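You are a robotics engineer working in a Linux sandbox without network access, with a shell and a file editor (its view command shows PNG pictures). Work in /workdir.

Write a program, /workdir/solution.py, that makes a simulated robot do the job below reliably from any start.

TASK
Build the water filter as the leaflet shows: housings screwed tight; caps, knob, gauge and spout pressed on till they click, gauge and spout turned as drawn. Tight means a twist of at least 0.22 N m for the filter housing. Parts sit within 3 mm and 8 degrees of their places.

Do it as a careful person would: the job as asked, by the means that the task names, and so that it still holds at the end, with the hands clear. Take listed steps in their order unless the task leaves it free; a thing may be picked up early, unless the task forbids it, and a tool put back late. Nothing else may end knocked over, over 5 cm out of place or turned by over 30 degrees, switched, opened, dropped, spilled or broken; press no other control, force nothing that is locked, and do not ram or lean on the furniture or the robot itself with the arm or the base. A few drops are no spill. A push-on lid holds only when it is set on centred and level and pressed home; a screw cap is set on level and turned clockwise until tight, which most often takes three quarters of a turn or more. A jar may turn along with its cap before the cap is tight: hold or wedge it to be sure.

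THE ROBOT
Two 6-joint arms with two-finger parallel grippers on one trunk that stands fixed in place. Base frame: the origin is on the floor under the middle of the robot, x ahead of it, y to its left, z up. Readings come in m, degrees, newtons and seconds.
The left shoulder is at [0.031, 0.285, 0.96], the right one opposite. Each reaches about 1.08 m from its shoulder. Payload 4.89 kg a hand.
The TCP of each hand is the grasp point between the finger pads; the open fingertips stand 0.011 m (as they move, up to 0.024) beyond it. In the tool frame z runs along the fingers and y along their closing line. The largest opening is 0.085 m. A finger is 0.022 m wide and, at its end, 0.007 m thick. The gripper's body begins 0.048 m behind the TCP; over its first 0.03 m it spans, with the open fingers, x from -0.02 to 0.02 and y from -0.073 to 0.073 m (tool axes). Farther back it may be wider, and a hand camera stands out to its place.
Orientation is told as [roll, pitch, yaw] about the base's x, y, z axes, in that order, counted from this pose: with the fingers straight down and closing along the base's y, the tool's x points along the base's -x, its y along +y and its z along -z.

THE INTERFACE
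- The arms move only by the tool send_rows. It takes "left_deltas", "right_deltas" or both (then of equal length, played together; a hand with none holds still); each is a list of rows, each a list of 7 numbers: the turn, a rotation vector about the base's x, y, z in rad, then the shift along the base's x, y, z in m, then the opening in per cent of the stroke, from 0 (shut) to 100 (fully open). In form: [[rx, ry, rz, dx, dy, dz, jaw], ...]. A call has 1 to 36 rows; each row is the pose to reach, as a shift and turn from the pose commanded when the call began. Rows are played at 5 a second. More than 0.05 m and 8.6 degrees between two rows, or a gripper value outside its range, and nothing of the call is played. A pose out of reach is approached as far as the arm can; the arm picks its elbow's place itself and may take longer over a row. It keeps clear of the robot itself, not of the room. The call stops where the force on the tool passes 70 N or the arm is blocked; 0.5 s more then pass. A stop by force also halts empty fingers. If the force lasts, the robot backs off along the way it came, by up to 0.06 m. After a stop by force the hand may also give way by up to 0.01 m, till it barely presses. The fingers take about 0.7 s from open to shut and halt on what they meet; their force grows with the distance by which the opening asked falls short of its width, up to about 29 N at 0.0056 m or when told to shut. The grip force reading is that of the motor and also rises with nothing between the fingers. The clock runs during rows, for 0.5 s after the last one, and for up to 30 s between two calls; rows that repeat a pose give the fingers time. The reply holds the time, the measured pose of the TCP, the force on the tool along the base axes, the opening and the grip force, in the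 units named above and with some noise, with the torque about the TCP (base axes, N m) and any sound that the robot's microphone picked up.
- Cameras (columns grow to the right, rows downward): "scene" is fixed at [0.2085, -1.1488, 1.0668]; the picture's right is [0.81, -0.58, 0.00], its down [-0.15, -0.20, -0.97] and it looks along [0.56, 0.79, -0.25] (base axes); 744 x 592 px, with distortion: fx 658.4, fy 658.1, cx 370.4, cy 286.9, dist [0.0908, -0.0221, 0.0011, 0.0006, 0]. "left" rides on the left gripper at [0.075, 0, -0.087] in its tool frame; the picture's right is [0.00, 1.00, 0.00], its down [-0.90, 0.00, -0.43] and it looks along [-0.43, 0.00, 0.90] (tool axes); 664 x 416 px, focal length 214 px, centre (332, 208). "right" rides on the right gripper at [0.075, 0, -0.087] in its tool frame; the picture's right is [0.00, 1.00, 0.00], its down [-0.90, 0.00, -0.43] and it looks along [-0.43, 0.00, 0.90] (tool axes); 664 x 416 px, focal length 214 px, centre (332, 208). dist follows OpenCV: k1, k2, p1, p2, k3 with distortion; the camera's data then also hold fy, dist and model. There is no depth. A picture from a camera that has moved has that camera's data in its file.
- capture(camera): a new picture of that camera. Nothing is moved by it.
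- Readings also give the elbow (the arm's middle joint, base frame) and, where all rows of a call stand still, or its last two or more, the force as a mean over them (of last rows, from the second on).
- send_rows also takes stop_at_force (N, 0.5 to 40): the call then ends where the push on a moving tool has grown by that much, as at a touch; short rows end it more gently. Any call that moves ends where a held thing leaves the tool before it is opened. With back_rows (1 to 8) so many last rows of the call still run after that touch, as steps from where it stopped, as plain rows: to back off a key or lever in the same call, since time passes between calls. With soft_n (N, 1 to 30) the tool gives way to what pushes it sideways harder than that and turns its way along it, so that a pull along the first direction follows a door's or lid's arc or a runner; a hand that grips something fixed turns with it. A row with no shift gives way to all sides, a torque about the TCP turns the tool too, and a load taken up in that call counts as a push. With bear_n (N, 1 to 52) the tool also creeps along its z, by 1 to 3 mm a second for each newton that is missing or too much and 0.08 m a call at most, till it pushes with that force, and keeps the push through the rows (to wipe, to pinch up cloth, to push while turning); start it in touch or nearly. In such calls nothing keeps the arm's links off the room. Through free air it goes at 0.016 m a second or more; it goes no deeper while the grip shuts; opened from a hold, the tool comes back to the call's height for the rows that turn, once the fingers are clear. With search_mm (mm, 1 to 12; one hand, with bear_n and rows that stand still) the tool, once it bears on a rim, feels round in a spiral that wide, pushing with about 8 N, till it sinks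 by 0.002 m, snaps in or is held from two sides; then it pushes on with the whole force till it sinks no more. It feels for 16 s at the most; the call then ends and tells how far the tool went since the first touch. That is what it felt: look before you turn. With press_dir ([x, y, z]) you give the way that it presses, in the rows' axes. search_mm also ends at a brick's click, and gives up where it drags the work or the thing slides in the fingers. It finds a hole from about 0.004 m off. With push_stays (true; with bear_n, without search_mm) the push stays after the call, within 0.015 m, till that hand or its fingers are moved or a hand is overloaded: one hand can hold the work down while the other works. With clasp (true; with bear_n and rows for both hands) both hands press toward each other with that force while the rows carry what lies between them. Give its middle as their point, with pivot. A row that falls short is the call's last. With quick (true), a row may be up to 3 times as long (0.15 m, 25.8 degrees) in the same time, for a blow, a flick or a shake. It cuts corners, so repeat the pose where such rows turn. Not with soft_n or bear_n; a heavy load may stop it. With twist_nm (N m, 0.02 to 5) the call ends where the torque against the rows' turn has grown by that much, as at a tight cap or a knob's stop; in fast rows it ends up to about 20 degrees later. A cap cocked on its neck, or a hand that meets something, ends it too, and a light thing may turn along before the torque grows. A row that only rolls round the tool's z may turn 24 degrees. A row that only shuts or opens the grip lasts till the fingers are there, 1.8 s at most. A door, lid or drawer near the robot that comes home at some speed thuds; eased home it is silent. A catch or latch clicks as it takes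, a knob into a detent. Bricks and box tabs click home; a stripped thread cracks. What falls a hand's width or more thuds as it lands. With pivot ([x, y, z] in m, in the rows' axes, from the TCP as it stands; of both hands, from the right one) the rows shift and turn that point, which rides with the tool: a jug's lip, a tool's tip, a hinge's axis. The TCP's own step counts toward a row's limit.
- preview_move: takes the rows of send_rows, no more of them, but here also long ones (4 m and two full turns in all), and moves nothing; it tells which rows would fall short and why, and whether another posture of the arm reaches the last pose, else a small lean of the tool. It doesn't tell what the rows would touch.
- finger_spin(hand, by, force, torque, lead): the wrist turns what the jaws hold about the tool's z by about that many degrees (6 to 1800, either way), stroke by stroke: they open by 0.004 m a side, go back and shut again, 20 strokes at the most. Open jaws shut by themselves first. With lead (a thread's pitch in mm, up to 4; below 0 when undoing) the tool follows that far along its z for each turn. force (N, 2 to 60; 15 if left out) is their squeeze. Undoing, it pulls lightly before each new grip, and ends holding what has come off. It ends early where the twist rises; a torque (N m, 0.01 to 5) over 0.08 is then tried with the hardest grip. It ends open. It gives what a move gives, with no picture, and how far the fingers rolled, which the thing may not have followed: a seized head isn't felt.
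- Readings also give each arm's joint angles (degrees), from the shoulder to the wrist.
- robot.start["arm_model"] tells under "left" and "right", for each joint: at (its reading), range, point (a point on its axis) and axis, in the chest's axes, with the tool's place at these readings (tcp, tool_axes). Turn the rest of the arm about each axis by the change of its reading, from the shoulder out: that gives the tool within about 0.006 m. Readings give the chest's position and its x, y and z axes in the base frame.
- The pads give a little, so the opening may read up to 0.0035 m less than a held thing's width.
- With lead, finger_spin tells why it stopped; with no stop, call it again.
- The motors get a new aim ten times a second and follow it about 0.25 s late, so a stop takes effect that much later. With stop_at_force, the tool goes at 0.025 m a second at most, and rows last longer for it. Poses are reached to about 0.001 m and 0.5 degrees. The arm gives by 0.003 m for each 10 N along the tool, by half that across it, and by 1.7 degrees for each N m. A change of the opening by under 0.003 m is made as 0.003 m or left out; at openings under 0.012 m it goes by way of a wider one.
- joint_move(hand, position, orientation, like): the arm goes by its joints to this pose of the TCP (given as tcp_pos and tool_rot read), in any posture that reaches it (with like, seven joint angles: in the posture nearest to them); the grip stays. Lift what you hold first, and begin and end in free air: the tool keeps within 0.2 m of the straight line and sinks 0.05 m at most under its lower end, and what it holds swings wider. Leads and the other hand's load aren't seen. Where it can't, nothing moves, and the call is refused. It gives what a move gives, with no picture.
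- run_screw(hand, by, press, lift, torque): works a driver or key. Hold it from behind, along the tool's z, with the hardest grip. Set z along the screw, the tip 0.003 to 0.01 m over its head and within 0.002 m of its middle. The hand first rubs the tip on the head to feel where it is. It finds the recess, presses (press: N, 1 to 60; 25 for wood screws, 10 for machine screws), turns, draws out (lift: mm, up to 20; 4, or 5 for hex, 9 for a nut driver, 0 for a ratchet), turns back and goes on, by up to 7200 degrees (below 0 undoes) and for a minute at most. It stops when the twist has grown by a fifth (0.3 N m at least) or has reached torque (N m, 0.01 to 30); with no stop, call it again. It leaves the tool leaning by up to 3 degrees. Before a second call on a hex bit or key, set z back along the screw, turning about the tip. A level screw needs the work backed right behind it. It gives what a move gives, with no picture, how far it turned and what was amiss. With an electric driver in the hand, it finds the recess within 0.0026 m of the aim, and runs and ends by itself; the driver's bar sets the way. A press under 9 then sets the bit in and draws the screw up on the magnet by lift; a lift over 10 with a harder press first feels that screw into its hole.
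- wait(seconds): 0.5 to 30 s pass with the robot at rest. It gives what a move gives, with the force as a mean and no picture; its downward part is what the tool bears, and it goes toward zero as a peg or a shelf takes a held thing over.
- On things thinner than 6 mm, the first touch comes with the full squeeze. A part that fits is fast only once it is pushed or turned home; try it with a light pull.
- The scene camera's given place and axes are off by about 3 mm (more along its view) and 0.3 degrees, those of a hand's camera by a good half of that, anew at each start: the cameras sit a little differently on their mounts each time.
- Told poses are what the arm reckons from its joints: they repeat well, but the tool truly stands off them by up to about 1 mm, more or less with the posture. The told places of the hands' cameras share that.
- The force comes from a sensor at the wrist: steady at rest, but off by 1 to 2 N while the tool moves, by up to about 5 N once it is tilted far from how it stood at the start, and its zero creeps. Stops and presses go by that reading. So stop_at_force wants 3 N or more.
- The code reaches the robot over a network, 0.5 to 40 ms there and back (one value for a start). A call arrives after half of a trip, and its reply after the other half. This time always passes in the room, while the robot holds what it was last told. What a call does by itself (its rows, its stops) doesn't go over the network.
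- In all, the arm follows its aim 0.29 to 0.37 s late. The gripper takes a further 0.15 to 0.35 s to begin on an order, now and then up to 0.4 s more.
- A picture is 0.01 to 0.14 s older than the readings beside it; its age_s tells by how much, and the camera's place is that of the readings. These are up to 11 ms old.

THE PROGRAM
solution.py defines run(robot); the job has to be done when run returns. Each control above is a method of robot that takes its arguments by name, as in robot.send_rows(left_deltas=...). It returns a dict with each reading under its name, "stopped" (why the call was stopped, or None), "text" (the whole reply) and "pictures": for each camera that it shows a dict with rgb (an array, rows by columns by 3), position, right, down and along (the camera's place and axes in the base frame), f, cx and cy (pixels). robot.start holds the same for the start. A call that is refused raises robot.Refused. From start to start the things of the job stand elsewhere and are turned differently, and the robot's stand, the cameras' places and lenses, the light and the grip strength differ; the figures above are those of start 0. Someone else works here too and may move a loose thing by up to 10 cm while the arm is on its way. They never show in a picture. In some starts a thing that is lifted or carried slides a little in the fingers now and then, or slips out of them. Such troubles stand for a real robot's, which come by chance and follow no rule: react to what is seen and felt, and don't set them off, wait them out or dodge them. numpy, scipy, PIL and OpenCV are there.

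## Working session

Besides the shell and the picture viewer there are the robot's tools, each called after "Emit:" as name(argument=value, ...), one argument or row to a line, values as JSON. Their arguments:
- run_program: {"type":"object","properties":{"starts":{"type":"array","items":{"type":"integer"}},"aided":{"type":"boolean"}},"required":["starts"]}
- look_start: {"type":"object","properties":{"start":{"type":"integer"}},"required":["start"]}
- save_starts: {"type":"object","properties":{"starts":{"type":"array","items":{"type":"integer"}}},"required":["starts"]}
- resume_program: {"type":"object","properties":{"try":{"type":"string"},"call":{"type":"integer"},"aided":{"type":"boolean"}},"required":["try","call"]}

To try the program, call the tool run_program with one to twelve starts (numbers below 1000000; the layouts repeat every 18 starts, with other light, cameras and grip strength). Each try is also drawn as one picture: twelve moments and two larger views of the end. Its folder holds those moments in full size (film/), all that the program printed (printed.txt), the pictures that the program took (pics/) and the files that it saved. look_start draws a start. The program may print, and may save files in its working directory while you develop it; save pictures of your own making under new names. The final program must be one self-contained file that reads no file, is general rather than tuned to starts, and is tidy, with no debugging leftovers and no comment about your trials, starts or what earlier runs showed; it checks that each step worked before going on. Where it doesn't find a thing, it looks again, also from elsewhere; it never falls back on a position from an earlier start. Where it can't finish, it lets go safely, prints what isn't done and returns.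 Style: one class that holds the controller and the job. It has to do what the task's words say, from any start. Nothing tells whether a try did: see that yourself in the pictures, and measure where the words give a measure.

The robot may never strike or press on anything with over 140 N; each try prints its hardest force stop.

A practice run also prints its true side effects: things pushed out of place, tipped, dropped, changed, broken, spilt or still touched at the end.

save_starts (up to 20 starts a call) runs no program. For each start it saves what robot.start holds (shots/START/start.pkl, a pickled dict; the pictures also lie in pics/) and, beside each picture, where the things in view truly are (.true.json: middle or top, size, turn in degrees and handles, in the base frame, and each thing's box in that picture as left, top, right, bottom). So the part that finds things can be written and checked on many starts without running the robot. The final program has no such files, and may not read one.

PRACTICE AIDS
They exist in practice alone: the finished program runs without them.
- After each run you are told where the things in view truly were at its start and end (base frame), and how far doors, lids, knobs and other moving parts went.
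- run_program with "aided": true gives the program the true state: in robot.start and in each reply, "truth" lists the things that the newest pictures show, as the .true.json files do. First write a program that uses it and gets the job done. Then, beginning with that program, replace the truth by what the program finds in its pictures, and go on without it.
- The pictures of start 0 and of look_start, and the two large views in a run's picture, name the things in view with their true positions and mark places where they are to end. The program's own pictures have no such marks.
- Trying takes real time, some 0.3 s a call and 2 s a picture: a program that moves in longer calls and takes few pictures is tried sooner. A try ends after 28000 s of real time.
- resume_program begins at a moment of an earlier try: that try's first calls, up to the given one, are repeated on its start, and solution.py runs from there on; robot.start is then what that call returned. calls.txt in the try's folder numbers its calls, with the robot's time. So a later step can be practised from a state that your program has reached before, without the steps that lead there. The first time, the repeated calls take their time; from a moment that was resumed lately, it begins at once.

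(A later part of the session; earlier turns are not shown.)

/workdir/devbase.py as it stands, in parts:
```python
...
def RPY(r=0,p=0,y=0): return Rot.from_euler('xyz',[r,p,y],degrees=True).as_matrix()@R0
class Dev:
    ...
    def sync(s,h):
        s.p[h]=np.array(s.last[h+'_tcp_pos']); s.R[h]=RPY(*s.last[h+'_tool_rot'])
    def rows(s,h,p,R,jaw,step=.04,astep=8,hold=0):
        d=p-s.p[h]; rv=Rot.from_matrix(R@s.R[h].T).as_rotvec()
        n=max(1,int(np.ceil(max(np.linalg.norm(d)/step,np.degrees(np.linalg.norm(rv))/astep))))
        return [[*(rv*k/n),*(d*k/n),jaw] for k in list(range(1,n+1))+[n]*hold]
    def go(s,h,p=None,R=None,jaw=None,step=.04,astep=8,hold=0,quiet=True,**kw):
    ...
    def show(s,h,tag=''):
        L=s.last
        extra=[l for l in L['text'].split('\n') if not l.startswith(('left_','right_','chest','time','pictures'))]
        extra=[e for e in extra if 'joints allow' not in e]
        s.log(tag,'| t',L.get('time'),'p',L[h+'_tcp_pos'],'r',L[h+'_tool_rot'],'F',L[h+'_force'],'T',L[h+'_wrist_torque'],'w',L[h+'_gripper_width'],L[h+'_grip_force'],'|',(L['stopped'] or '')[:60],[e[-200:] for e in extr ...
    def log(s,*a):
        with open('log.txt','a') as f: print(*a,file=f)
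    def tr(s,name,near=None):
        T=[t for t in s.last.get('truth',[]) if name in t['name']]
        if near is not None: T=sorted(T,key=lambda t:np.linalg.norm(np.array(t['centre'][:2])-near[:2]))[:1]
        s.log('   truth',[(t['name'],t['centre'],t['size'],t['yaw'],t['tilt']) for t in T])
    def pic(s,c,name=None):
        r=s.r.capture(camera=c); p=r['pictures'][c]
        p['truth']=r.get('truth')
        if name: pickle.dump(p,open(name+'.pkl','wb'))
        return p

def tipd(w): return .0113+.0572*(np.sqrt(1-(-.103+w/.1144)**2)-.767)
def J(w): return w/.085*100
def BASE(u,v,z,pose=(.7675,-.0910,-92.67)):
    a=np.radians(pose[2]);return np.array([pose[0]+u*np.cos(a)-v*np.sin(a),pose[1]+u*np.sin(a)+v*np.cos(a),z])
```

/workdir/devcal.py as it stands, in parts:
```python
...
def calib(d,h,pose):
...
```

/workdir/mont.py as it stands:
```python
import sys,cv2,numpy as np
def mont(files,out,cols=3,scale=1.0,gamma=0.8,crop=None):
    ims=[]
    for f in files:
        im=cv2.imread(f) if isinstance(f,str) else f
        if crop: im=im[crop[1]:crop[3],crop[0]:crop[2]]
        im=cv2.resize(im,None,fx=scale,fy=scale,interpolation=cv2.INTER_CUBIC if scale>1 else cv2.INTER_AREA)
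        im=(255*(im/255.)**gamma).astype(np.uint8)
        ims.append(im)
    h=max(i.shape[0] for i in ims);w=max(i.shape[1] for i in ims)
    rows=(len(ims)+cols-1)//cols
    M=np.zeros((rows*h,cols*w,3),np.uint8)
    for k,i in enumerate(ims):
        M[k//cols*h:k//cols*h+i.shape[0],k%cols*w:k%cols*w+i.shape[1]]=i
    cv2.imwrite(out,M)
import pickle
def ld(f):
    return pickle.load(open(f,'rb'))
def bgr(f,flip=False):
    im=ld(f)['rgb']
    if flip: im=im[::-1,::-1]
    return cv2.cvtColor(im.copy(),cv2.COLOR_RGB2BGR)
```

View /workdir/runs/012_start0/film.png

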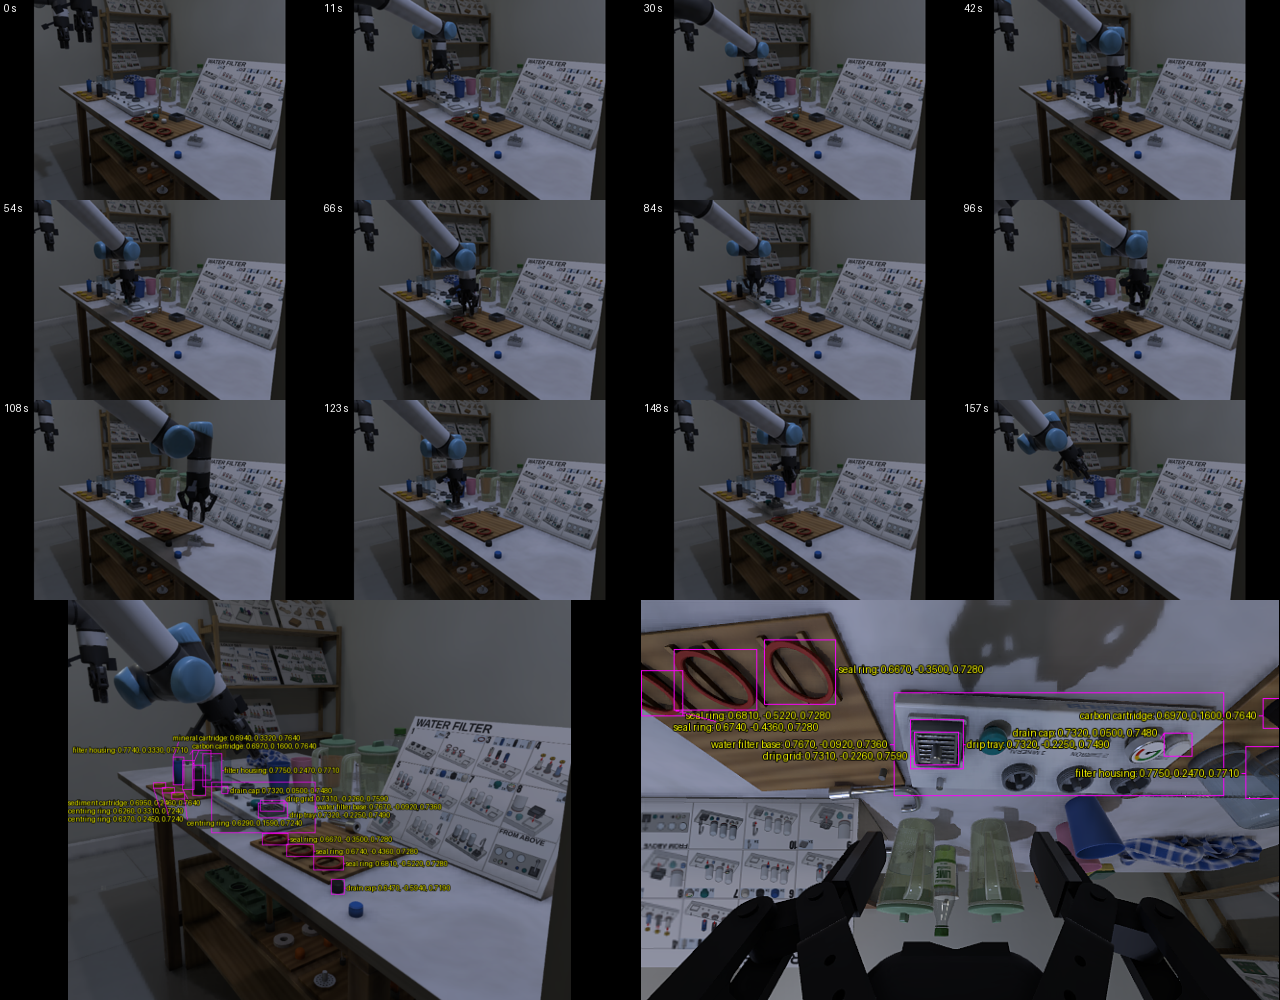

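```bash
cd /workdir; ls runs/012_start0/film; python -c "
from mont import *
import glob
f=sorted(glob.glob('runs/012_start0/film/*.png'))
print(f)
mont(f[:9],'v/a.png',3,2.2,0.6,(260,230,500,420))
"; cat runs/012_start0/calls.txt | sed -n 1,200p | cut -c1-150 | sed -n 10,75p
```

```text
00_0s.png
01_11s.png
02_30s.png
03_42s.png
04_54s.png
05_66s.png
06_84s.png
07_96s.png
08_108s.png
09_123s.png
10_148s.png
11_157s.png
['runs/012_start0/film/00_0s.png', 'runs/012_start0/film/01_11s.png', 'runs/012_start0/film/02_30s.png', 'runs/012_start0/film/03_42s.png', 'runs/012_start0/film/04_54s.png', 'runs/012_start0/film/05_66s.png', 'runs/012_start0/film/06_84s.png', 'runs/012_start0/film/07_96s.png', 'runs/012_start0/film/08_108s.png', 'runs/012_start0/film/09_123s.png', 'runs/012_start0/film/10_148s.png', 'runs/012_start0/film/11_157s.png']
10 16.8 s send_rows
11 18.1 s send_rows
12 20.2 s send_rows
13 21.3 s send_rows
14 24.6 s send_rows
15 25.7 s send_rows
16 25.7 s capture
17 27.1 s send_rows
18 28.2 s send_rows
19 29.3 s send_rows
20 30.4 s send_rows
21 31.6 s send_rows
22 32.7 s send_rows
23 33.8 s send_rows
24 34.9 s send_rows
25 36.0 s send_rows
26 37.9 s send_rows
27 39.0 s send_rows
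28 39.1 s capture
29 42.0 s send_rows
30 43.3 s send_rows
31 45.4 s send_rows
32 46.5 s send_rows
33 48.4 s send_rows
34 49.5 s send_rows
35 49.6 s capture
36 51.0 s send_rows
37 52.1 s send_rows
38 53.2 s send_rows
39 54.3 s send_rows
40 55.4 s send_rows
41 56.5 s send_rows
42 57.6 s send_rows
43 58.8 s send_rows
44 59.9 s send_rows
45 61.6 s send_rows
46 62.7 s send_rows
47 62.7 s capture
48 64.4 s send_rows
49 65.8 s send_rows
50 68.1 s send_rows
51 69.2 s send_rows
52 72.5 s send_rows
53 73.6 s send_rows
54 73.6 s capture
55 75.1 s send_rows
56 76.2 s send_rows
57 77.3 s send_rows
58 78.4 s send_rows
59 79.5 s send_rows
60 80.6 s send_rows
61 81.7 s send_rows
62 82.8 s send_rows
63 84.0 s send_rows
64 85.7 s send_rows
65 86.8 s send_rows
66 86.8 s capture
67 90.1 s send_rows
68 91.5 s send_rows
69 92.8 s send_rows
70 94.9 s send_rows
71 96.0 s send_rows
72 97.3 s send_rows
73 99.2 s send_rows
74 100.3 s send_rows
75 100.3 s capture
```

View /workdir/v/a.png

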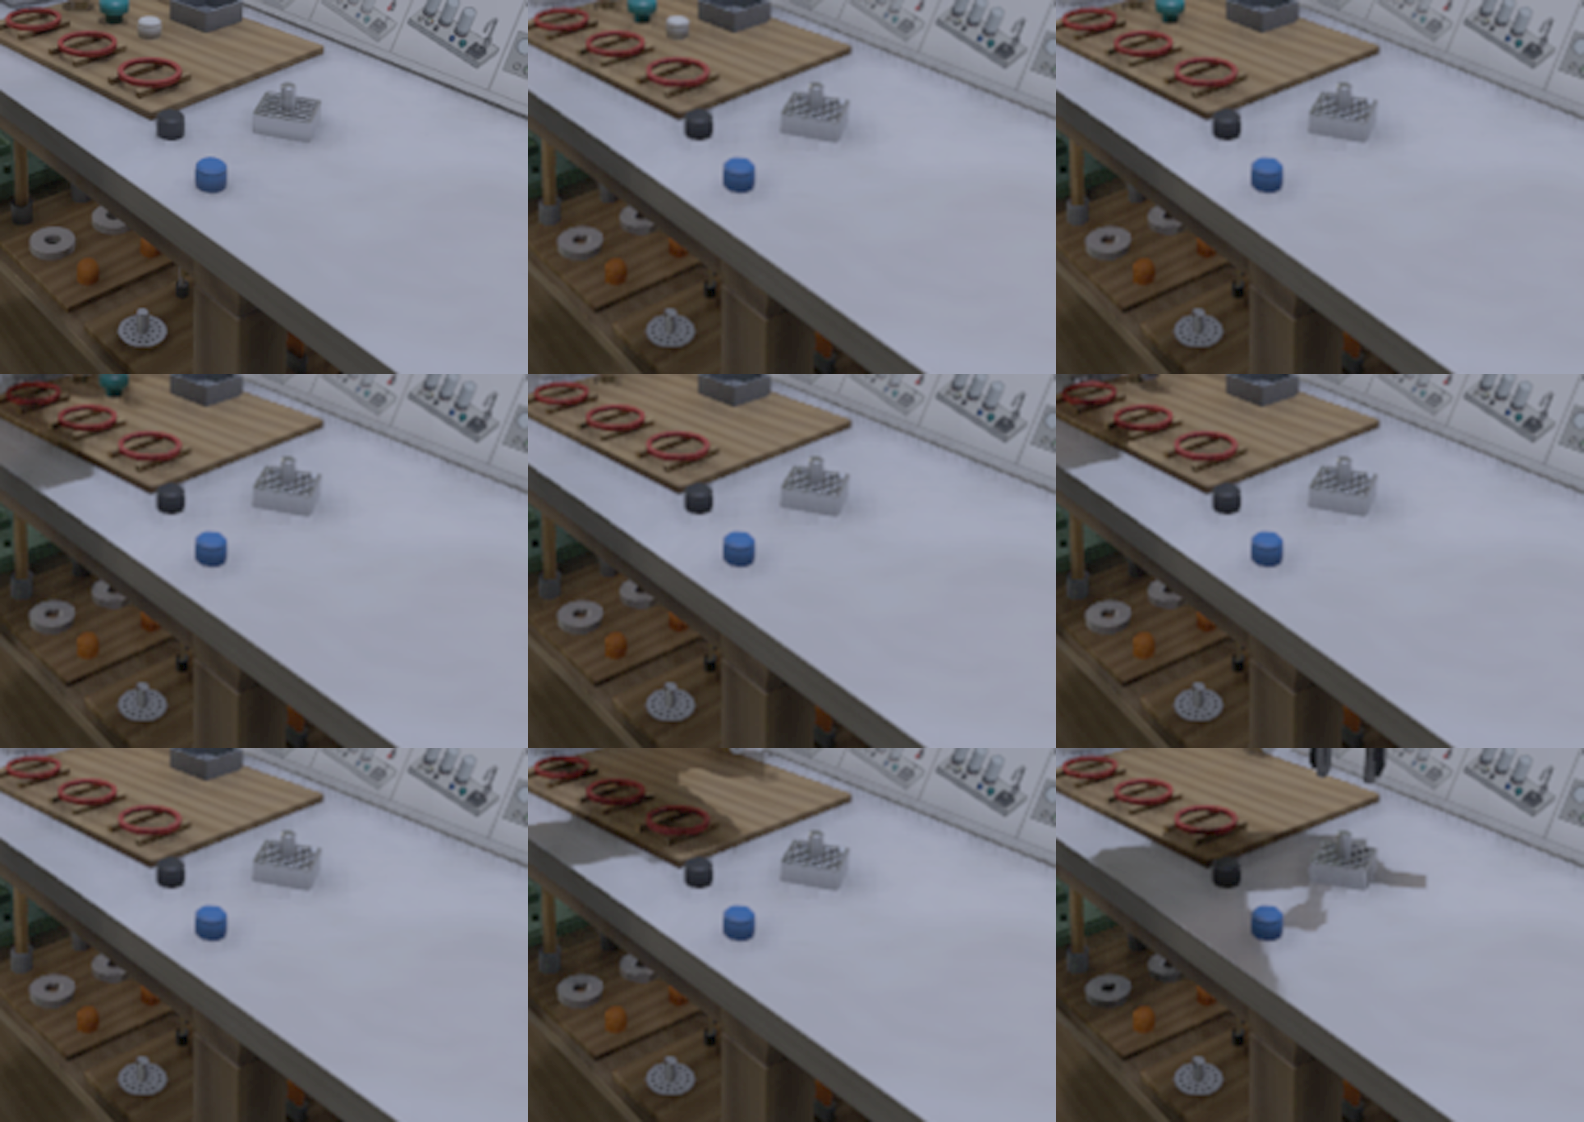

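```bash
cd /workdir; python -c "
from mont import *
import glob
f=sorted(glob.glob('runs/012_start0/film/*.png'))
print(cv2.imread(f[0]).shape)
mont(f[:9],'v/a.png',3,2.6,0.6,(220,130,420,270))
"
```

```text
(400, 640, 3)
```

View /workdir/v/a.png

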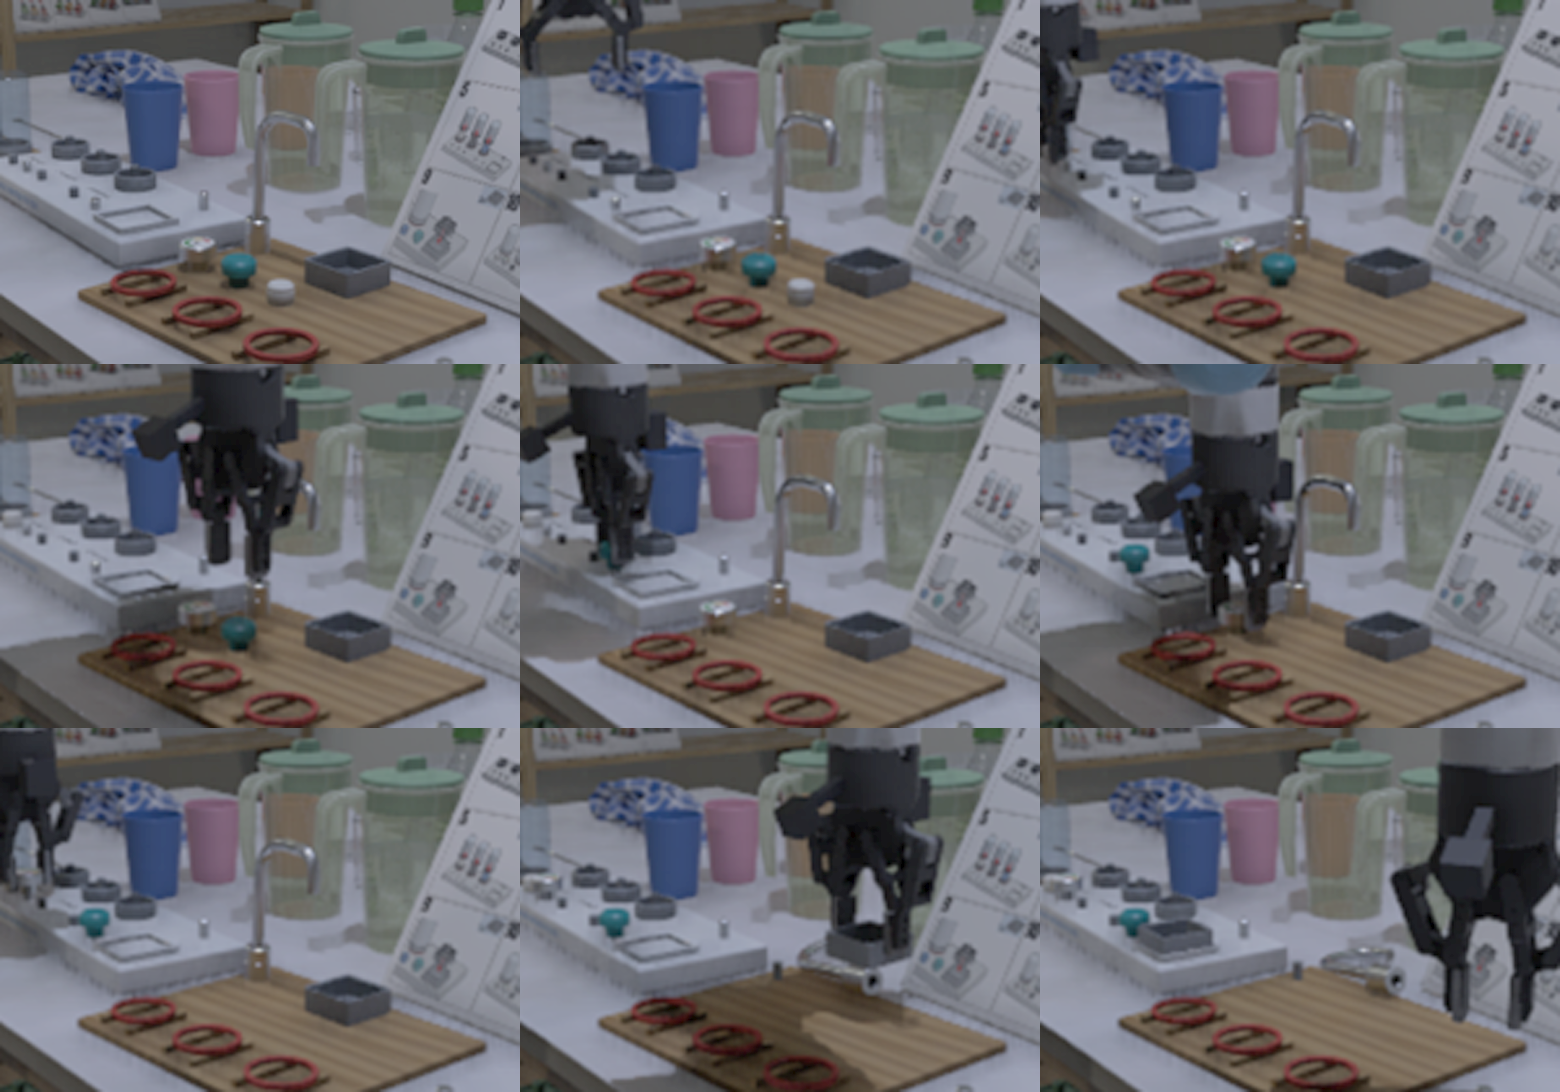

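```bash
cd /workdir; sed -n 1,48p runs/012_start0/log.txt | cut -c1-210
```

```text
calib [ 7.6805e+02 -9.1830e+01 -9.2810e+01  1.5400e+00  3.0000e-02  2.3700e+00
  9.0000e-02  0.0000e+00  8.0000e-02] 0.2043453703057524
== cap
go [ 0.7462 -0.4343  0.7474] {} | t 20.2 p [0.7463, -0.4339, 0.747] r [0.0, -0.1, 5.0] F [0.3, 0.5, 0.2] T [-0.09, 0.04, 0.02] w 0.0215 29.4 |  []
go [0.733  0.0501 0.7804] {} | t 25.7 p [0.7329, 0.0505, 0.7799] r [-0.1, 0.0, -2.8] F [-0.1, 0.4, 0.1] T [-0.06, -0.05, 0.02] w 0.0215 28.9 |  []
go [0.733  0.0501 0.7624] {'stop_at_force': 4} | t 27.1 p [0.733, 0.0506, 0.7753] r [-0.1, 0.0, -2.8] F [-0.5, 0.6, 0.8] T [-0.04, 0.01, 0.02] w 0.0215 28.8 | stopped in row 4 (right hand): the force on the too
foot 0.7469009663736641
 | t 28.2 p [0.7328, 0.0507, 0.7751] r [-0.1, 0.0, -2.8] F [-0.2, 0.4, 2.2] T [-0.02, 0.03, 0.02] w 0.0215 29.1 |  []
 | t 29.3 p [0.7327, 0.0505, 0.7723] r [-0.1, 0.1, -2.8] F [-1.6, 1.7, 0.6] T [-0.03, 0.13, 0.04] w 0.0215 28.7 |  []
 | t 30.4 p [0.7327, 0.0506, 0.7711] r [-0.1, 0.1, -2.8] F [-2.2, 2.4, 0.7] T [-0.09, 0.09, 0.04] w 0.0215 29.0 |  []
 | t 31.6 p [0.7324, 0.0505, 0.7691] r [-0.1, 0.0, -2.8] F [-0.1, 0.9, 0.0] T [-0.04, 0.11, 0.02] w 0.0215 28.4 |  []
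 | t 32.7 p [0.7327, 0.0506, 0.7684] r [-0.1, 0.1, -2.8] F [-1.8, 2.1, 0.0] T [-0.09, 0.12, 0.01] w 0.0215 28.5 |  []
 | t 33.8 p [0.7326, 0.0505, 0.7672] r [0.0, 0.1, -2.8] F [-2.9, 1.6, 2.1] T [-0.01, 0.08, 0.02] w 0.0215 29.0 |  []
 | t 34.9 p [0.7326, 0.0506, 0.7672] r [0.0, 0.1, -2.8] F [-3.8, 1.4, 3.4] T [-0.04, 0.03, 0.03] w 0.0215 29.4 |  []
foot 0.7388009663736641
relief | t 36.0 p [0.7326, 0.0507, 0.7734] r [-0.1, 0.1, -2.8] F [-1.5, 2.1, -1.7] T [0.0, 0.11, 0.0] w 0.0215 28.8 |  []
   truth [('drain cap', [0.731, 0.051, 0.748], [0.022, 0.022, 0.017], -4.0, 0), ('drain cap', [0.647, -0.594, 0.719], [0.022, 0.022, 0.017], -175.0, 0)]
== knob
go [ 0.7416 -0.3814  0.752 ] {} | t 45.4 p [0.742, -0.3817, 0.7522] r [0.1, -0.1, 5.1] F [0.5, -0.1, 0.1] T [0.01, 0.07, 0.01] w 0.03 29.1 |  []
go [ 0.7225 -0.1637  0.785 ] {} | t 49.5 p [0.7225, -0.1634, 0.7853] r [0.1, -0.3, -2.7] F [0.6, 0.2, -0.3] T [-0.02, 0.07, 0.02] w 0.03 28.6 |  []
go [ 0.7225 -0.1637  0.767 ] {'stop_at_force': 4} | t 51.0 p [0.7223, -0.1635, 0.7798] r [0.1, -0.3, -2.7] F [0.2, 0.9, -0.6] T [-0.04, 0.06, -0.02] w 0.03 28.7 | stopped in row 4 (right hand): the force on the
foot 0.746823877035735
 | t 52.1 p [0.7222, -0.1634, 0.7789] r [0.1, -0.3, -2.7] F [0.3, 1.2, -0.5] T [-0.11, 0.1, 0.01] w 0.03 28.7 |  []
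 | t 53.2 p [0.7224, -0.1634, 0.7773] r [0.2, -0.2, -2.7] F [-1.9, 2.3, 0.2] T [0.01, 0.13, 0.01] w 0.03 29.2 |  []
 | t 54.3 p [0.7223, -0.1633, 0.7762] r [0.1, -0.3, -2.7] F [-0.2, 0.8, -0.4] T [-0.02, 0.04, 0.01] w 0.03 29.0 |  []
 | t 55.4 p [0.7223, -0.1633, 0.7746] r [0.2, -0.1, -2.7] F [-1.9, 2.4, 0.7] T [-0.06, 0.14, 0.02] w 0.03 28.9 |  []
 | t 56.5 p [0.7222, -0.1633, 0.7724] r [0.1, -0.3, -2.7] F [-0.4, 0.9, -0.2] T [-0.06, 0.05, 0.04] w 0.03 28.4 |  []
 | t 57.6 p [0.7223, -0.1633, 0.7721] r [0.2, -0.2, -2.7] F [-2.3, 2.1, 1.5] T [-0.04, 0.1, 0.05] w 0.03 29.0 |  []
 | t 58.8 p [0.7223, -0.1633, 0.7721] r [0.1, -0.3, -2.7] F [-1.1, 0.6, 3.6] T [-0.05, 0.12, 0.05] w 0.03 28.8 |  []
foot 0.739123877035735
relief | t 59.9 p [0.7223, -0.1634, 0.7782] r [0.1, -0.2, -2.7] F [-1.2, 2.0, -1.5] T [0.02, 0.11, -0.02] w 0.03 28.7 |  []
== gauge
go [ 0.7368 -0.3235  0.7515] {} | t 68.1 p [0.737, -0.3234, 0.7516] r [0.0, 0.1, 5.0] F [0.4, 0.1, -0.3] T [-0.02, 0.05, 0.03] w 0.034 28.5 |  []
go [0.7309 0.0091 0.7845] {} | t 73.6 p [0.731, 0.0094, 0.7848] r [0.0, -0.1, -92.4] F [0.7, 0.3, -0.4] T [-0.04, 0.1, 0.0] w 0.034 28.7 |  []
go [0.7309 0.0091 0.7665] {'stop_at_force': 4} | t 75.1 p [0.7304, 0.0094, 0.7797] r [-0.1, -0.1, -92.4] F [-0.8, 1.0, -1.1] T [-0.04, 0.03, 0.02] w 0.034 28.3 | stopped in row 5 (right hand): the force on the 
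foot 0.7471614077663921
 | t 76.2 p [0.7305, 0.0094, 0.7799] r [-0.1, -0.1, -92.4] F [-0.1, 0.6, 1.5] T [-0.02, 0.04, 0.02] w 0.034 28.6 |  []
 | t 77.3 p [0.7306, 0.0094, 0.7798] r [-0.2, 0.0, -92.4] F [-3.2, 0.9, 6.1] T [-0.03, 0.13, 0.04] w 0.034 28.6 |  []
 | t 78.4 p [0.7306, 0.0094, 0.7797] r [-0.3, 0.0, -92.4] F [-3.7, 0.6, 8.1] T [-0.01, 0.18, 0.03] w 0.034 28.7 |  []
 | t 79.5 p [0.7307, 0.0095, 0.7795] r [-0.3, 0.0, -92.4] F [-4.6, 0.2, 11.4] T [-0.04, 0.2, 0.03] w 0.034 28.4 |  []
 | t 80.6 p [0.7307, 0.0096, 0.7725] r [0.0, -0.1, -92.4] F [0.3, 1.3, -0.8] T [-0.1, 0.12, 0.01] w 0.034 28.3 |  []
 | t 81.7 p [0.7308, 0.0096, 0.772] r [-0.1, 0.0, -92.4] F [-2.1, 2.2, 1.0] T [-0.04, 0.1, 0.01] w 0.034 28.6 |  []
 | t 82.8 p [0.7308, 0.0096, 0.772] r [0.0, -0.1, -92.4] F [-1.2, 0.7, 3.4] T [-0.12, 0.06, 0.01] w 0.034 28.4 |  []
foot 0.7394614077663921
relief | t 84.0 p [0.7311, 0.0096, 0.7786] r [-0.1, -0.1, -92.4] F [0.3, 0.4, -1.4] T [0.0, 0.08, -0.02] w 0.034 28.9 |  []
== tray
go [ 0.8187 -0.4333  0.7496] {} | t 94.9 p [0.8182, -0.434, 0.7499] r [0.0, 0.1, 5.0] F [0.8, 0.5, 0.5] T [-0.04, 0.1, 0.03] w 0.054 28.2 |  []
go [ 0.7325 -0.2252  0.7646] {'stop_at_force': 4} | t 101.7 p [0.7323, -0.2256, 0.7734] r [0.1, 0.4, -2.8] F [-0.3, 1.2, 0.6] T [-0.13, 0.02, 0.02] w 0.054 28.4 | stopped in row 4 (right hand): the force on the
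```

Emit:
save_starts(
  starts=[18,36,54],
)

```text
shots/18: start.pkl, pics/000_scene.true.json, pics/000_right.true.json, pics/000_left.true.json
shots/36: start.pkl, pics/000_scene.true.json, pics/000_right.true.json, pics/000_left.true.json
shots/54: start.pkl, pics/000_scene.true.json, pics/000_right.true.json, pics/000_left.true.json
```

```bash
cd /workdir; python -c "
import pickle,json
for s in (0,18,36,54):
    st=pickle.load(open(f'shots/{s}/start.pkl','rb'))
    T=json.load(open(f'shots/{s}/pics/000_scene.true.json'))
    T=T if isinstance(T,list) else T.get('things',T)
    print(s,st['pictures']['scene']['f'],st['pictures']['right']['f'],st['right_tcp_pos'],[(t['name'][:12],t['centre'][:2],t['yaw']) for t in T if t['name'] in('water filter base','drip tray','drip grid')])
"
```

```text
0 658.4 213.8 [0.4996, -0.2545, 1.0633] [('water filter', [0.767, -0.091], -93.0), ('drip tray', [0.818, -0.434], 5.0), ('drip grid', [0.732, -0.636], -147.0)]
18 649.1 213.8 [0.5202, -0.2088, 1.0375] [('water filter', [0.767, -0.091], -93.0), ('drip tray', [0.818, -0.434], 5.0), ('drip grid', [0.732, -0.636], -147.0)]
36 653.9 213.8 [0.6854, -0.2852, 1.0419] [('water filter', [0.767, -0.091], -93.0), ('drip tray', [0.818, -0.434], 5.0), ('drip grid', [0.732, -0.636], -147.0)]
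54 804.3 213.8 [0.6767, -0.3673, 1.0219] [('water filter', [0.767, -0.091], -93.0), ('drip tray', [0.818, -0.434], 5.0), ('drip grid', [0.732, -0.636], -147.0)]
```

```bash
cd /workdir; cat > e1.py <<'EOF'
def run(robot):
    t0=time.time()
    d=Dev(robot);h='right';F=robot.start['pictures']['scene']['f']
    d.log('wall',time.strftime('%H:%M:%S'))
    d.go('left',[.5,.4,1.0],RPY())
    def full(tag):
        d.show(h,tag);d.log('      keys',{k:v for k,v in d.last.items() if not k.startswith(('left','right','chest','pictures','truth','text','time'))})
    def pick(xy,ztip,w,R,zup,wo,up=None):
        P=np.array([*xy,ztip])-R[:,2]*tipd(w)
        d.go(h,P+[0,0,zup],R,jaw=J(wo));d.go(h,P,hold=1);d.go(h,jaw=0,hold=1,quiet=False);d.go(h,P+[0,0,up or zup],quiet=False);return R
    if abs(F-653.9)<.2:
        # cap flip
        xy=np.array([.5995,-.664])
        d.go(h,[.55,-.62,.80],RPY(0,0,0),hold=1);p=d.pic(h,'cap0')
        rgb=p['rgb'].astype(float);m=(rgb[...,2]>1.7*rgb[...,0]+5)&(rgb[...,2]>1.25*rgb[...,1]);m[330:]=0
        n,lab,st,ce=cv2.connectedComponentsWithStats(m.astype(np.uint8));k=1+st[1:,4].argmax()
        r=np.array(p['along'])+(ce[k][0]-p['cx'])/p['f']*np.array(p['right'])+(ce[k][1]-p['cy'])/p['f']*np.array(p['down'])
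        xy=(np.array(p['position'])+r*(.7185-p['position'][2])/r[2])[:2];d.log('cap at',xy)
        C=np.array([*xy,.7195]);tp=tipd(.022)-.008
        for k in range(2):
            Ra=RPY(0,40,0);Rb=RPY(0,-50,0)
            pv=robot.preview_move(right_deltas=[[float(x) for x in r] for r in d.rows(h,C-Ra[:,2]*tp,Ra,50,.2,30)]);d.log(pv['text'][:600])
            C[2]=.7195 if k==0 else .721
            d.go(h,C-Ra[:,2]*tp+[0,0,.04],Ra,jaw=J(.045),quiet=False);d.go(h,C-Ra[:,2]*tp+[0,0,.004],hold=1,quiet=False);d.go(h,jaw=0,hold=1,quiet=False)
            d.go(h,C-Ra[:,2]*tp+[0,0,.04]);C[2]=.721 if k==0 else .7195
            d.go(h,C-Rb[:,2]*tp+[0,0,.04],Rb,quiet=False);d.pic(h,'held%d'%k)
            d.go(h,C-Rb[:,2]*tp+[0,0,.008]);d.go(h,C-Rb[:,2]*tp+[0,0,-.004],step=.002,stop_at_force=4,quiet=False);d.log('centre z',(d.p[h]+Rb[:,2]*tp)[2])
            d.go(h,jaw=J(.045),hold=1);d.go(h,d.p[h]+[0,0,.04]);d.pic(h,'put%d'%k);d.pic('scene','sc%d'%k)
        d.log('wall',time.strftime('%H:%M:%S'));return
    pose,m=calib(d,h,(767.5,-91,-92.7))
    def at(u,v,ztip,w,R): return BASE(u,v,ztip,pose)-R[:,2]*tipd(w)
    def press(nm,u,v,g,w,R,mode,hp=.010,up=.04):
        d.go(h,at(u,v,.738+g+up,w,R),R);d.go(h,at(u,v,.738+g+hp+.003,w,R),hold=1,quiet=False);d.pic(h,nm+'_over')
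        if mode==0:
            d.go(h,at(u,v,.738+g+.001,w,R),step=.004,hold=2);full('slide')
            for k in range(9):
                d.last=robot.send_rows(right_deltas=[[0,0,0,0,0,-.0015,0]]*3);full('step')
                if d.last[h+'_force'][2]>30: break
        elif mode==1:
            d.last=robot.send_rows(right_deltas=[[0,0,0,0,0,0,0]]*10,bear_n=28);full('bear')
        else:
            d.last=robot.send_rows(right_deltas=[[0,0,0,0,0,0,0]]*2,bear_n=28,search_mm=3);full('search');d.log(d.last['text'][:900])
        d.sync(h);d.log('foot',d.p[h][2]-tipd(w)-g)
        d.last=robot.wait(seconds=.5);full('wait')
        d.go(h,jaw=J(w+.012),hold=1);full('open');d.sync(h);d.go(h,at(u,v,.738+g+.06,w,R));d.pic(h,nm+'_after')
    if abs(F-658.4)<.2:
        R=RPY(0,0,5)
        d.log('== cap');pick((.7462,-.4343),.723,.022,R,.06,.04);press('cap',-.140,-.042,.004,.022,RPY(0,0,-2.7),0);d.tr('cap')
        d.log('== knob');pick((.7416,-.3814),.728,.029,R,.06,.042);press('knob',.074,-.042,.009,.029,RPY(0,0,-2.7),1)
        d.log('== gauge');pick((.7368,-.3235),.728,.034,R,.06,.046);press('gauge',-.099,-.042,.009,.034,RPY(0,0,-92.7),2)
    else:
        d.log('== tray');R=RPY(0,-22,95)
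        d.go(h,[.72,-.33,.90],RPY(0,0,50));d.go(h,[.80,-.47,.90],R,hold=1);d.pic(h,'tray_look')
        P=np.array([.8187,-.4333,.731])-R[:,2]*tipd(.054)
        d.go(h,P-R[:,2]*.05,jaw=J(.068));d.go(h,P,hold=1,quiet=False);d.pic('scene','sc_tray');d.go(h,jaw=0,hold=1,quiet=False);d.go(h,P+[0,-.01,.02]);d.go(h,P+[-.09,-.02,.05])
        R=RPY(0,-22,87.3)
        d.go(h,at(.135,-.029,.785,.054,R),R);d.go(h,at(.135,-.029,.760,.054,R),hold=1);d.pic(h,'tray_over')
        d.go(h,at(.135,-.029,.746,.054,R),step=.003,stop_at_force=4,quiet=False);d.go(h,jaw=J(.066),hold=1);d.go(h,at(.135,-.029,.8,.054,R));d.pic(h,'tray_after');d.tr('tray')
        d.log('== spout');d.go(h,[.70,-.25,.90],RPY(0,-30,-20),jaw=100);d.pic(h,'sp_a');d.go(h,[.72,-.35,.90],RPY(0,-30,5),jaw=100);d.pic(h,'sp_b');d.go(h,[.78,-.32,.93],RPY(0,0,95));d.pic(h,'sp_c')
        R=RPY(0,0,95)
        pick((.8095,-.3215),.799,.01,R,.08,.03,.05);d.pic(h,'sp_up');d.pic('scene','sc_up')
        press('spout',.135,.046,.080,.01,RPY(0,0,-2.7),0,.017)
        d.go(h,[.68,-.2,.9],RPY(0,-30,0),jaw=100);d.pic(h,'end')
    d.log('wall',time.strftime('%H:%M:%S'))
EOF
cat devbase.py devcal.py e1.py > solution.py
```

```text
(no output)
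```

Emit:
run_program(
  starts=[0,18,36],
  aided=true,
)

```text
start 0: the program ran to its end; ended at 79 s after 54 calls; force stops 0; side effects: none; picture: runs/014_start0/film.png
truly, at the start (base frame, m): water filter base middle [0.767, -0.091, 0.736], turned -93.0 degrees; seal ring middle [0.681, -0.522, 0.728], turned 5.0 degrees; sediment cartridge middle [0.695, 0.246, 0.764], turned -179.0 degrees; centring ring middle [0.626, 0.331, 0.724], turned -179.0 degrees; seal ring middle [0.674, -0.436, 0.728], turned 5.0 degrees; carbon cartridge middle [0.697, 0.16, 0.764], turned -179.0 degrees; centring ring middle [0.627, 0.245, 0.724], turned -179.0 degrees; seal ring middle [0.667, -0.35, 0.728], turned 5.0 degrees; mineral cartridge middle [0.694, 0.332, 0.764], turned -179.0 degrees; centring ring middle [0.629, 0.159, 0.724], turned -179.0 degrees; drip tray middle [0.818, -0.434, 0.73], turned 5.0 degrees; drip grid middle [0.732, -0.636, 0.727], turned -147.0 degrees; filter housing middle [0.774, 0.333, 0.771], turned -179.0 degrees; drain cap middle [0.746, -0.435, 0.727], turned 5.0 degrees; filter housing middle [0.775, 0.247, 0.771], turned -179.0 degrees; drain cap middle [0.647, -0.594, 0.719], turned -175.0 degrees
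truly, at the end (base frame, m): water filter base middle [0.767, -0.092, 0.736], turned -93.0 degrees; seal ring middle [0.681, -0.522, 0.728], turned 5.0 degrees; sediment cartridge middle [0.695, 0.246, 0.764], turned -179.0 degrees; centring ring middle [0.626, 0.331, 0.724], turned -179.0 degrees; seal ring middle [0.674, -0.436, 0.728], turned 5.0 degrees; carbon cartridge middle [0.697, 0.16, 0.764], turned -179.0 degrees; centring ring middle [0.627, 0.245, 0.724], turned -179.0 degrees; seal ring middle [0.667, -0.35, 0.728], turned 5.0 degrees; mineral cartridge middle [0.694, 0.332, 0.764], turned -179.0 degrees; centring ring middle [0.629, 0.159, 0.724], turned -179.0 degrees; drip tray middle [0.818, -0.434, 0.73], turned 5.0 degrees; drip grid middle [0.732, -0.636, 0.727], turned -147.0 degrees; filter housing middle [0.774, 0.333, 0.771], turned -179.0 degrees; drain cap middle [0.732, 0.05, 0.747], turned -2.0 degrees; filter housing middle [0.775, 0.247, 0.771], turned -179.0 degrees; drain cap middle [0.647, -0.594, 0.719], turned -175.0 degrees

start 18: the program ran to its end; ended at 61 s after 48 calls; force stops 0; side effects: none; picture: runs/014_start18/film.png
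truly, at the start (base frame, m): water filter base middle [0.767, -0.091, 0.736], turned -93.0 degrees; seal ring middle [0.681, -0.522, 0.728], turned 5.0 degrees; sediment cartridge middle [0.695, 0.246, 0.764], turned -179.0 degrees; centring ring middle [0.626, 0.331, 0.724], turned -179.0 degrees; seal ring middle [0.674, -0.436, 0.728], turned 5.0 degrees; carbon cartridge middle [0.697, 0.16, 0.764], turned -179.0 degrees; centring ring middle [0.627, 0.245, 0.724], turned -179.0 degrees; seal ring middle [0.667, -0.35, 0.728], turned 5.0 degrees; mineral cartridge middle [0.694, 0.332, 0.764], turned -179.0 degrees; centring ring middle [0.629, 0.159, 0.724], turned -179.0 degrees; drip tray middle [0.818, -0.434, 0.73], turned 5.0 degrees; drip grid middle [0.732, -0.636, 0.727], turned -147.0 degrees; filter housing middle [0.774, 0.333, 0.771], turned -179.0 degrees; drain cap middle [0.746, -0.435, 0.727], turned 5.0 degrees; filter housing middle [0.775, 0.247, 0.771], turned -179.0 degrees; drain cap middle [0.647, -0.594, 0.719], turned -175.0 degrees
truly, at the end (base frame, m): water filter base middle [0.767, -0.091, 0.736], turned -93.0 degrees; seal ring middle [0.681, -0.521, 0.728], turned 5.0 degrees; sediment cartridge middle [0.695, 0.246, 0.764], turned -179.0 degrees; centring ring middle [0.626, 0.331, 0.724], turned -179.0 degrees; seal ring middle [0.674, -0.436, 0.728], turned 5.0 degrees; carbon cartridge middle [0.697, 0.16, 0.764], turned -179.0 degrees; centring ring middle [0.627, 0.245, 0.724], turned -179.0 degrees; seal ring middle [0.667, -0.35, 0.728], turned 5.0 degrees; mineral cartridge middle [0.694, 0.332, 0.764], turned -179.0 degrees; centring ring middle [0.629, 0.159, 0.724], turned -179.0 degrees; drip tray middle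 [0.732, -0.225, 0.749], turned -2.0 degrees; drip grid middle [0.732, -0.636, 0.727], turned -147.0 degrees; filter housing middle [0.774, 0.333, 0.771], turned -179.0 degrees; drain cap middle [0.746, -0.435, 0.728], turned 5.0 degrees; filter housing middle [0.775, 0.247, 0.771], turned -179.0 degrees; drain cap middle [0.647, -0.594, 0.719], turned -175.0 degrees

start 36: the program ran to its end; ended at 32 s after 29 calls; force stops 0; side effects: none; picture: runs/014_start36/film.png
truly, at the start (base frame, m): water filter base middle [0.767, -0.091, 0.736], turned -93.0 degrees; seal ring middle [0.681, -0.522, 0.728], turned 5.0 degrees; sediment cartridge middle [0.695, 0.246, 0.764], turned -179.0 degrees; centring ring middle [0.626, 0.331, 0.724], turned -179.0 degrees; seal ring middle [0.674, -0.436, 0.728], turned 5.0 degrees; carbon cartridge middle [0.697, 0.16, 0.764], turned -179.0 degrees; centring ring middle [0.627, 0.245, 0.724], turned -179.0 degrees; seal ring middle [0.667, -0.35, 0.728], turned 5.0 degrees; mineral cartridge middle [0.694, 0.332, 0.764], turned -179.0 degrees; centring ring middle [0.629, 0.159, 0.724], turned -179.0 degrees; drip tray middle [0.818, -0.434, 0.73], turned 5.0 degrees; drip grid middle [0.732, -0.636, 0.727], turned -147.0 degrees; filter housing middle [0.774, 0.333, 0.771], turned -179.0 degrees; drain cap middle [0.746, -0.435, 0.727], turned 5.0 degrees; filter housing middle [0.775, 0.247, 0.771], turned -179.0 degrees; drain cap middle [0.647, -0.594, 0.719], turned -175.0 degrees
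truly, at the end (base frame, m): water filter base middle [0.767, -0.091, 0.736], turned -93.0 degrees; seal ring middle [0.681, -0.522, 0.728], turned 5.0 degrees; sediment cartridge middle [0.695, 0.246, 0.764], turned -179.0 degrees; centring ring middle [0.626, 0.331, 0.724], turned -179.0 degrees; seal ring middle [0.674, -0.436, 0.728], turned 5.0 degrees; carbon cartridge middle [0.697, 0.16, 0.764], turned -179.0 degrees; centring ring middle [0.627, 0.245, 0.724], turned -179.0 degrees; seal ring middle [0.667, -0.35, 0.728], turned 5.0 degrees; mineral cartridge middle [0.694, 0.332, 0.764], turned -179.0 degrees; centring ring middle [0.629, 0.159, 0.724], turned -179.0 degrees; drip tray middle [0.818, -0.434, 0.73], turned 5.0 degrees; drip grid middle [0.732, -0.636, 0.727], turned -147.0 degrees; filter housing middle [0.774, 0.333, 0.771], turned -179.0 degrees; drain cap middle [0.746, -0.435, 0.727], turned 5.0 degrees; filter housing middle [0.775, 0.247, 0.771], turned -179.0 degrees; drain cap middle [0.647, -0.594, 0.719], turned -175.0 degrees
```

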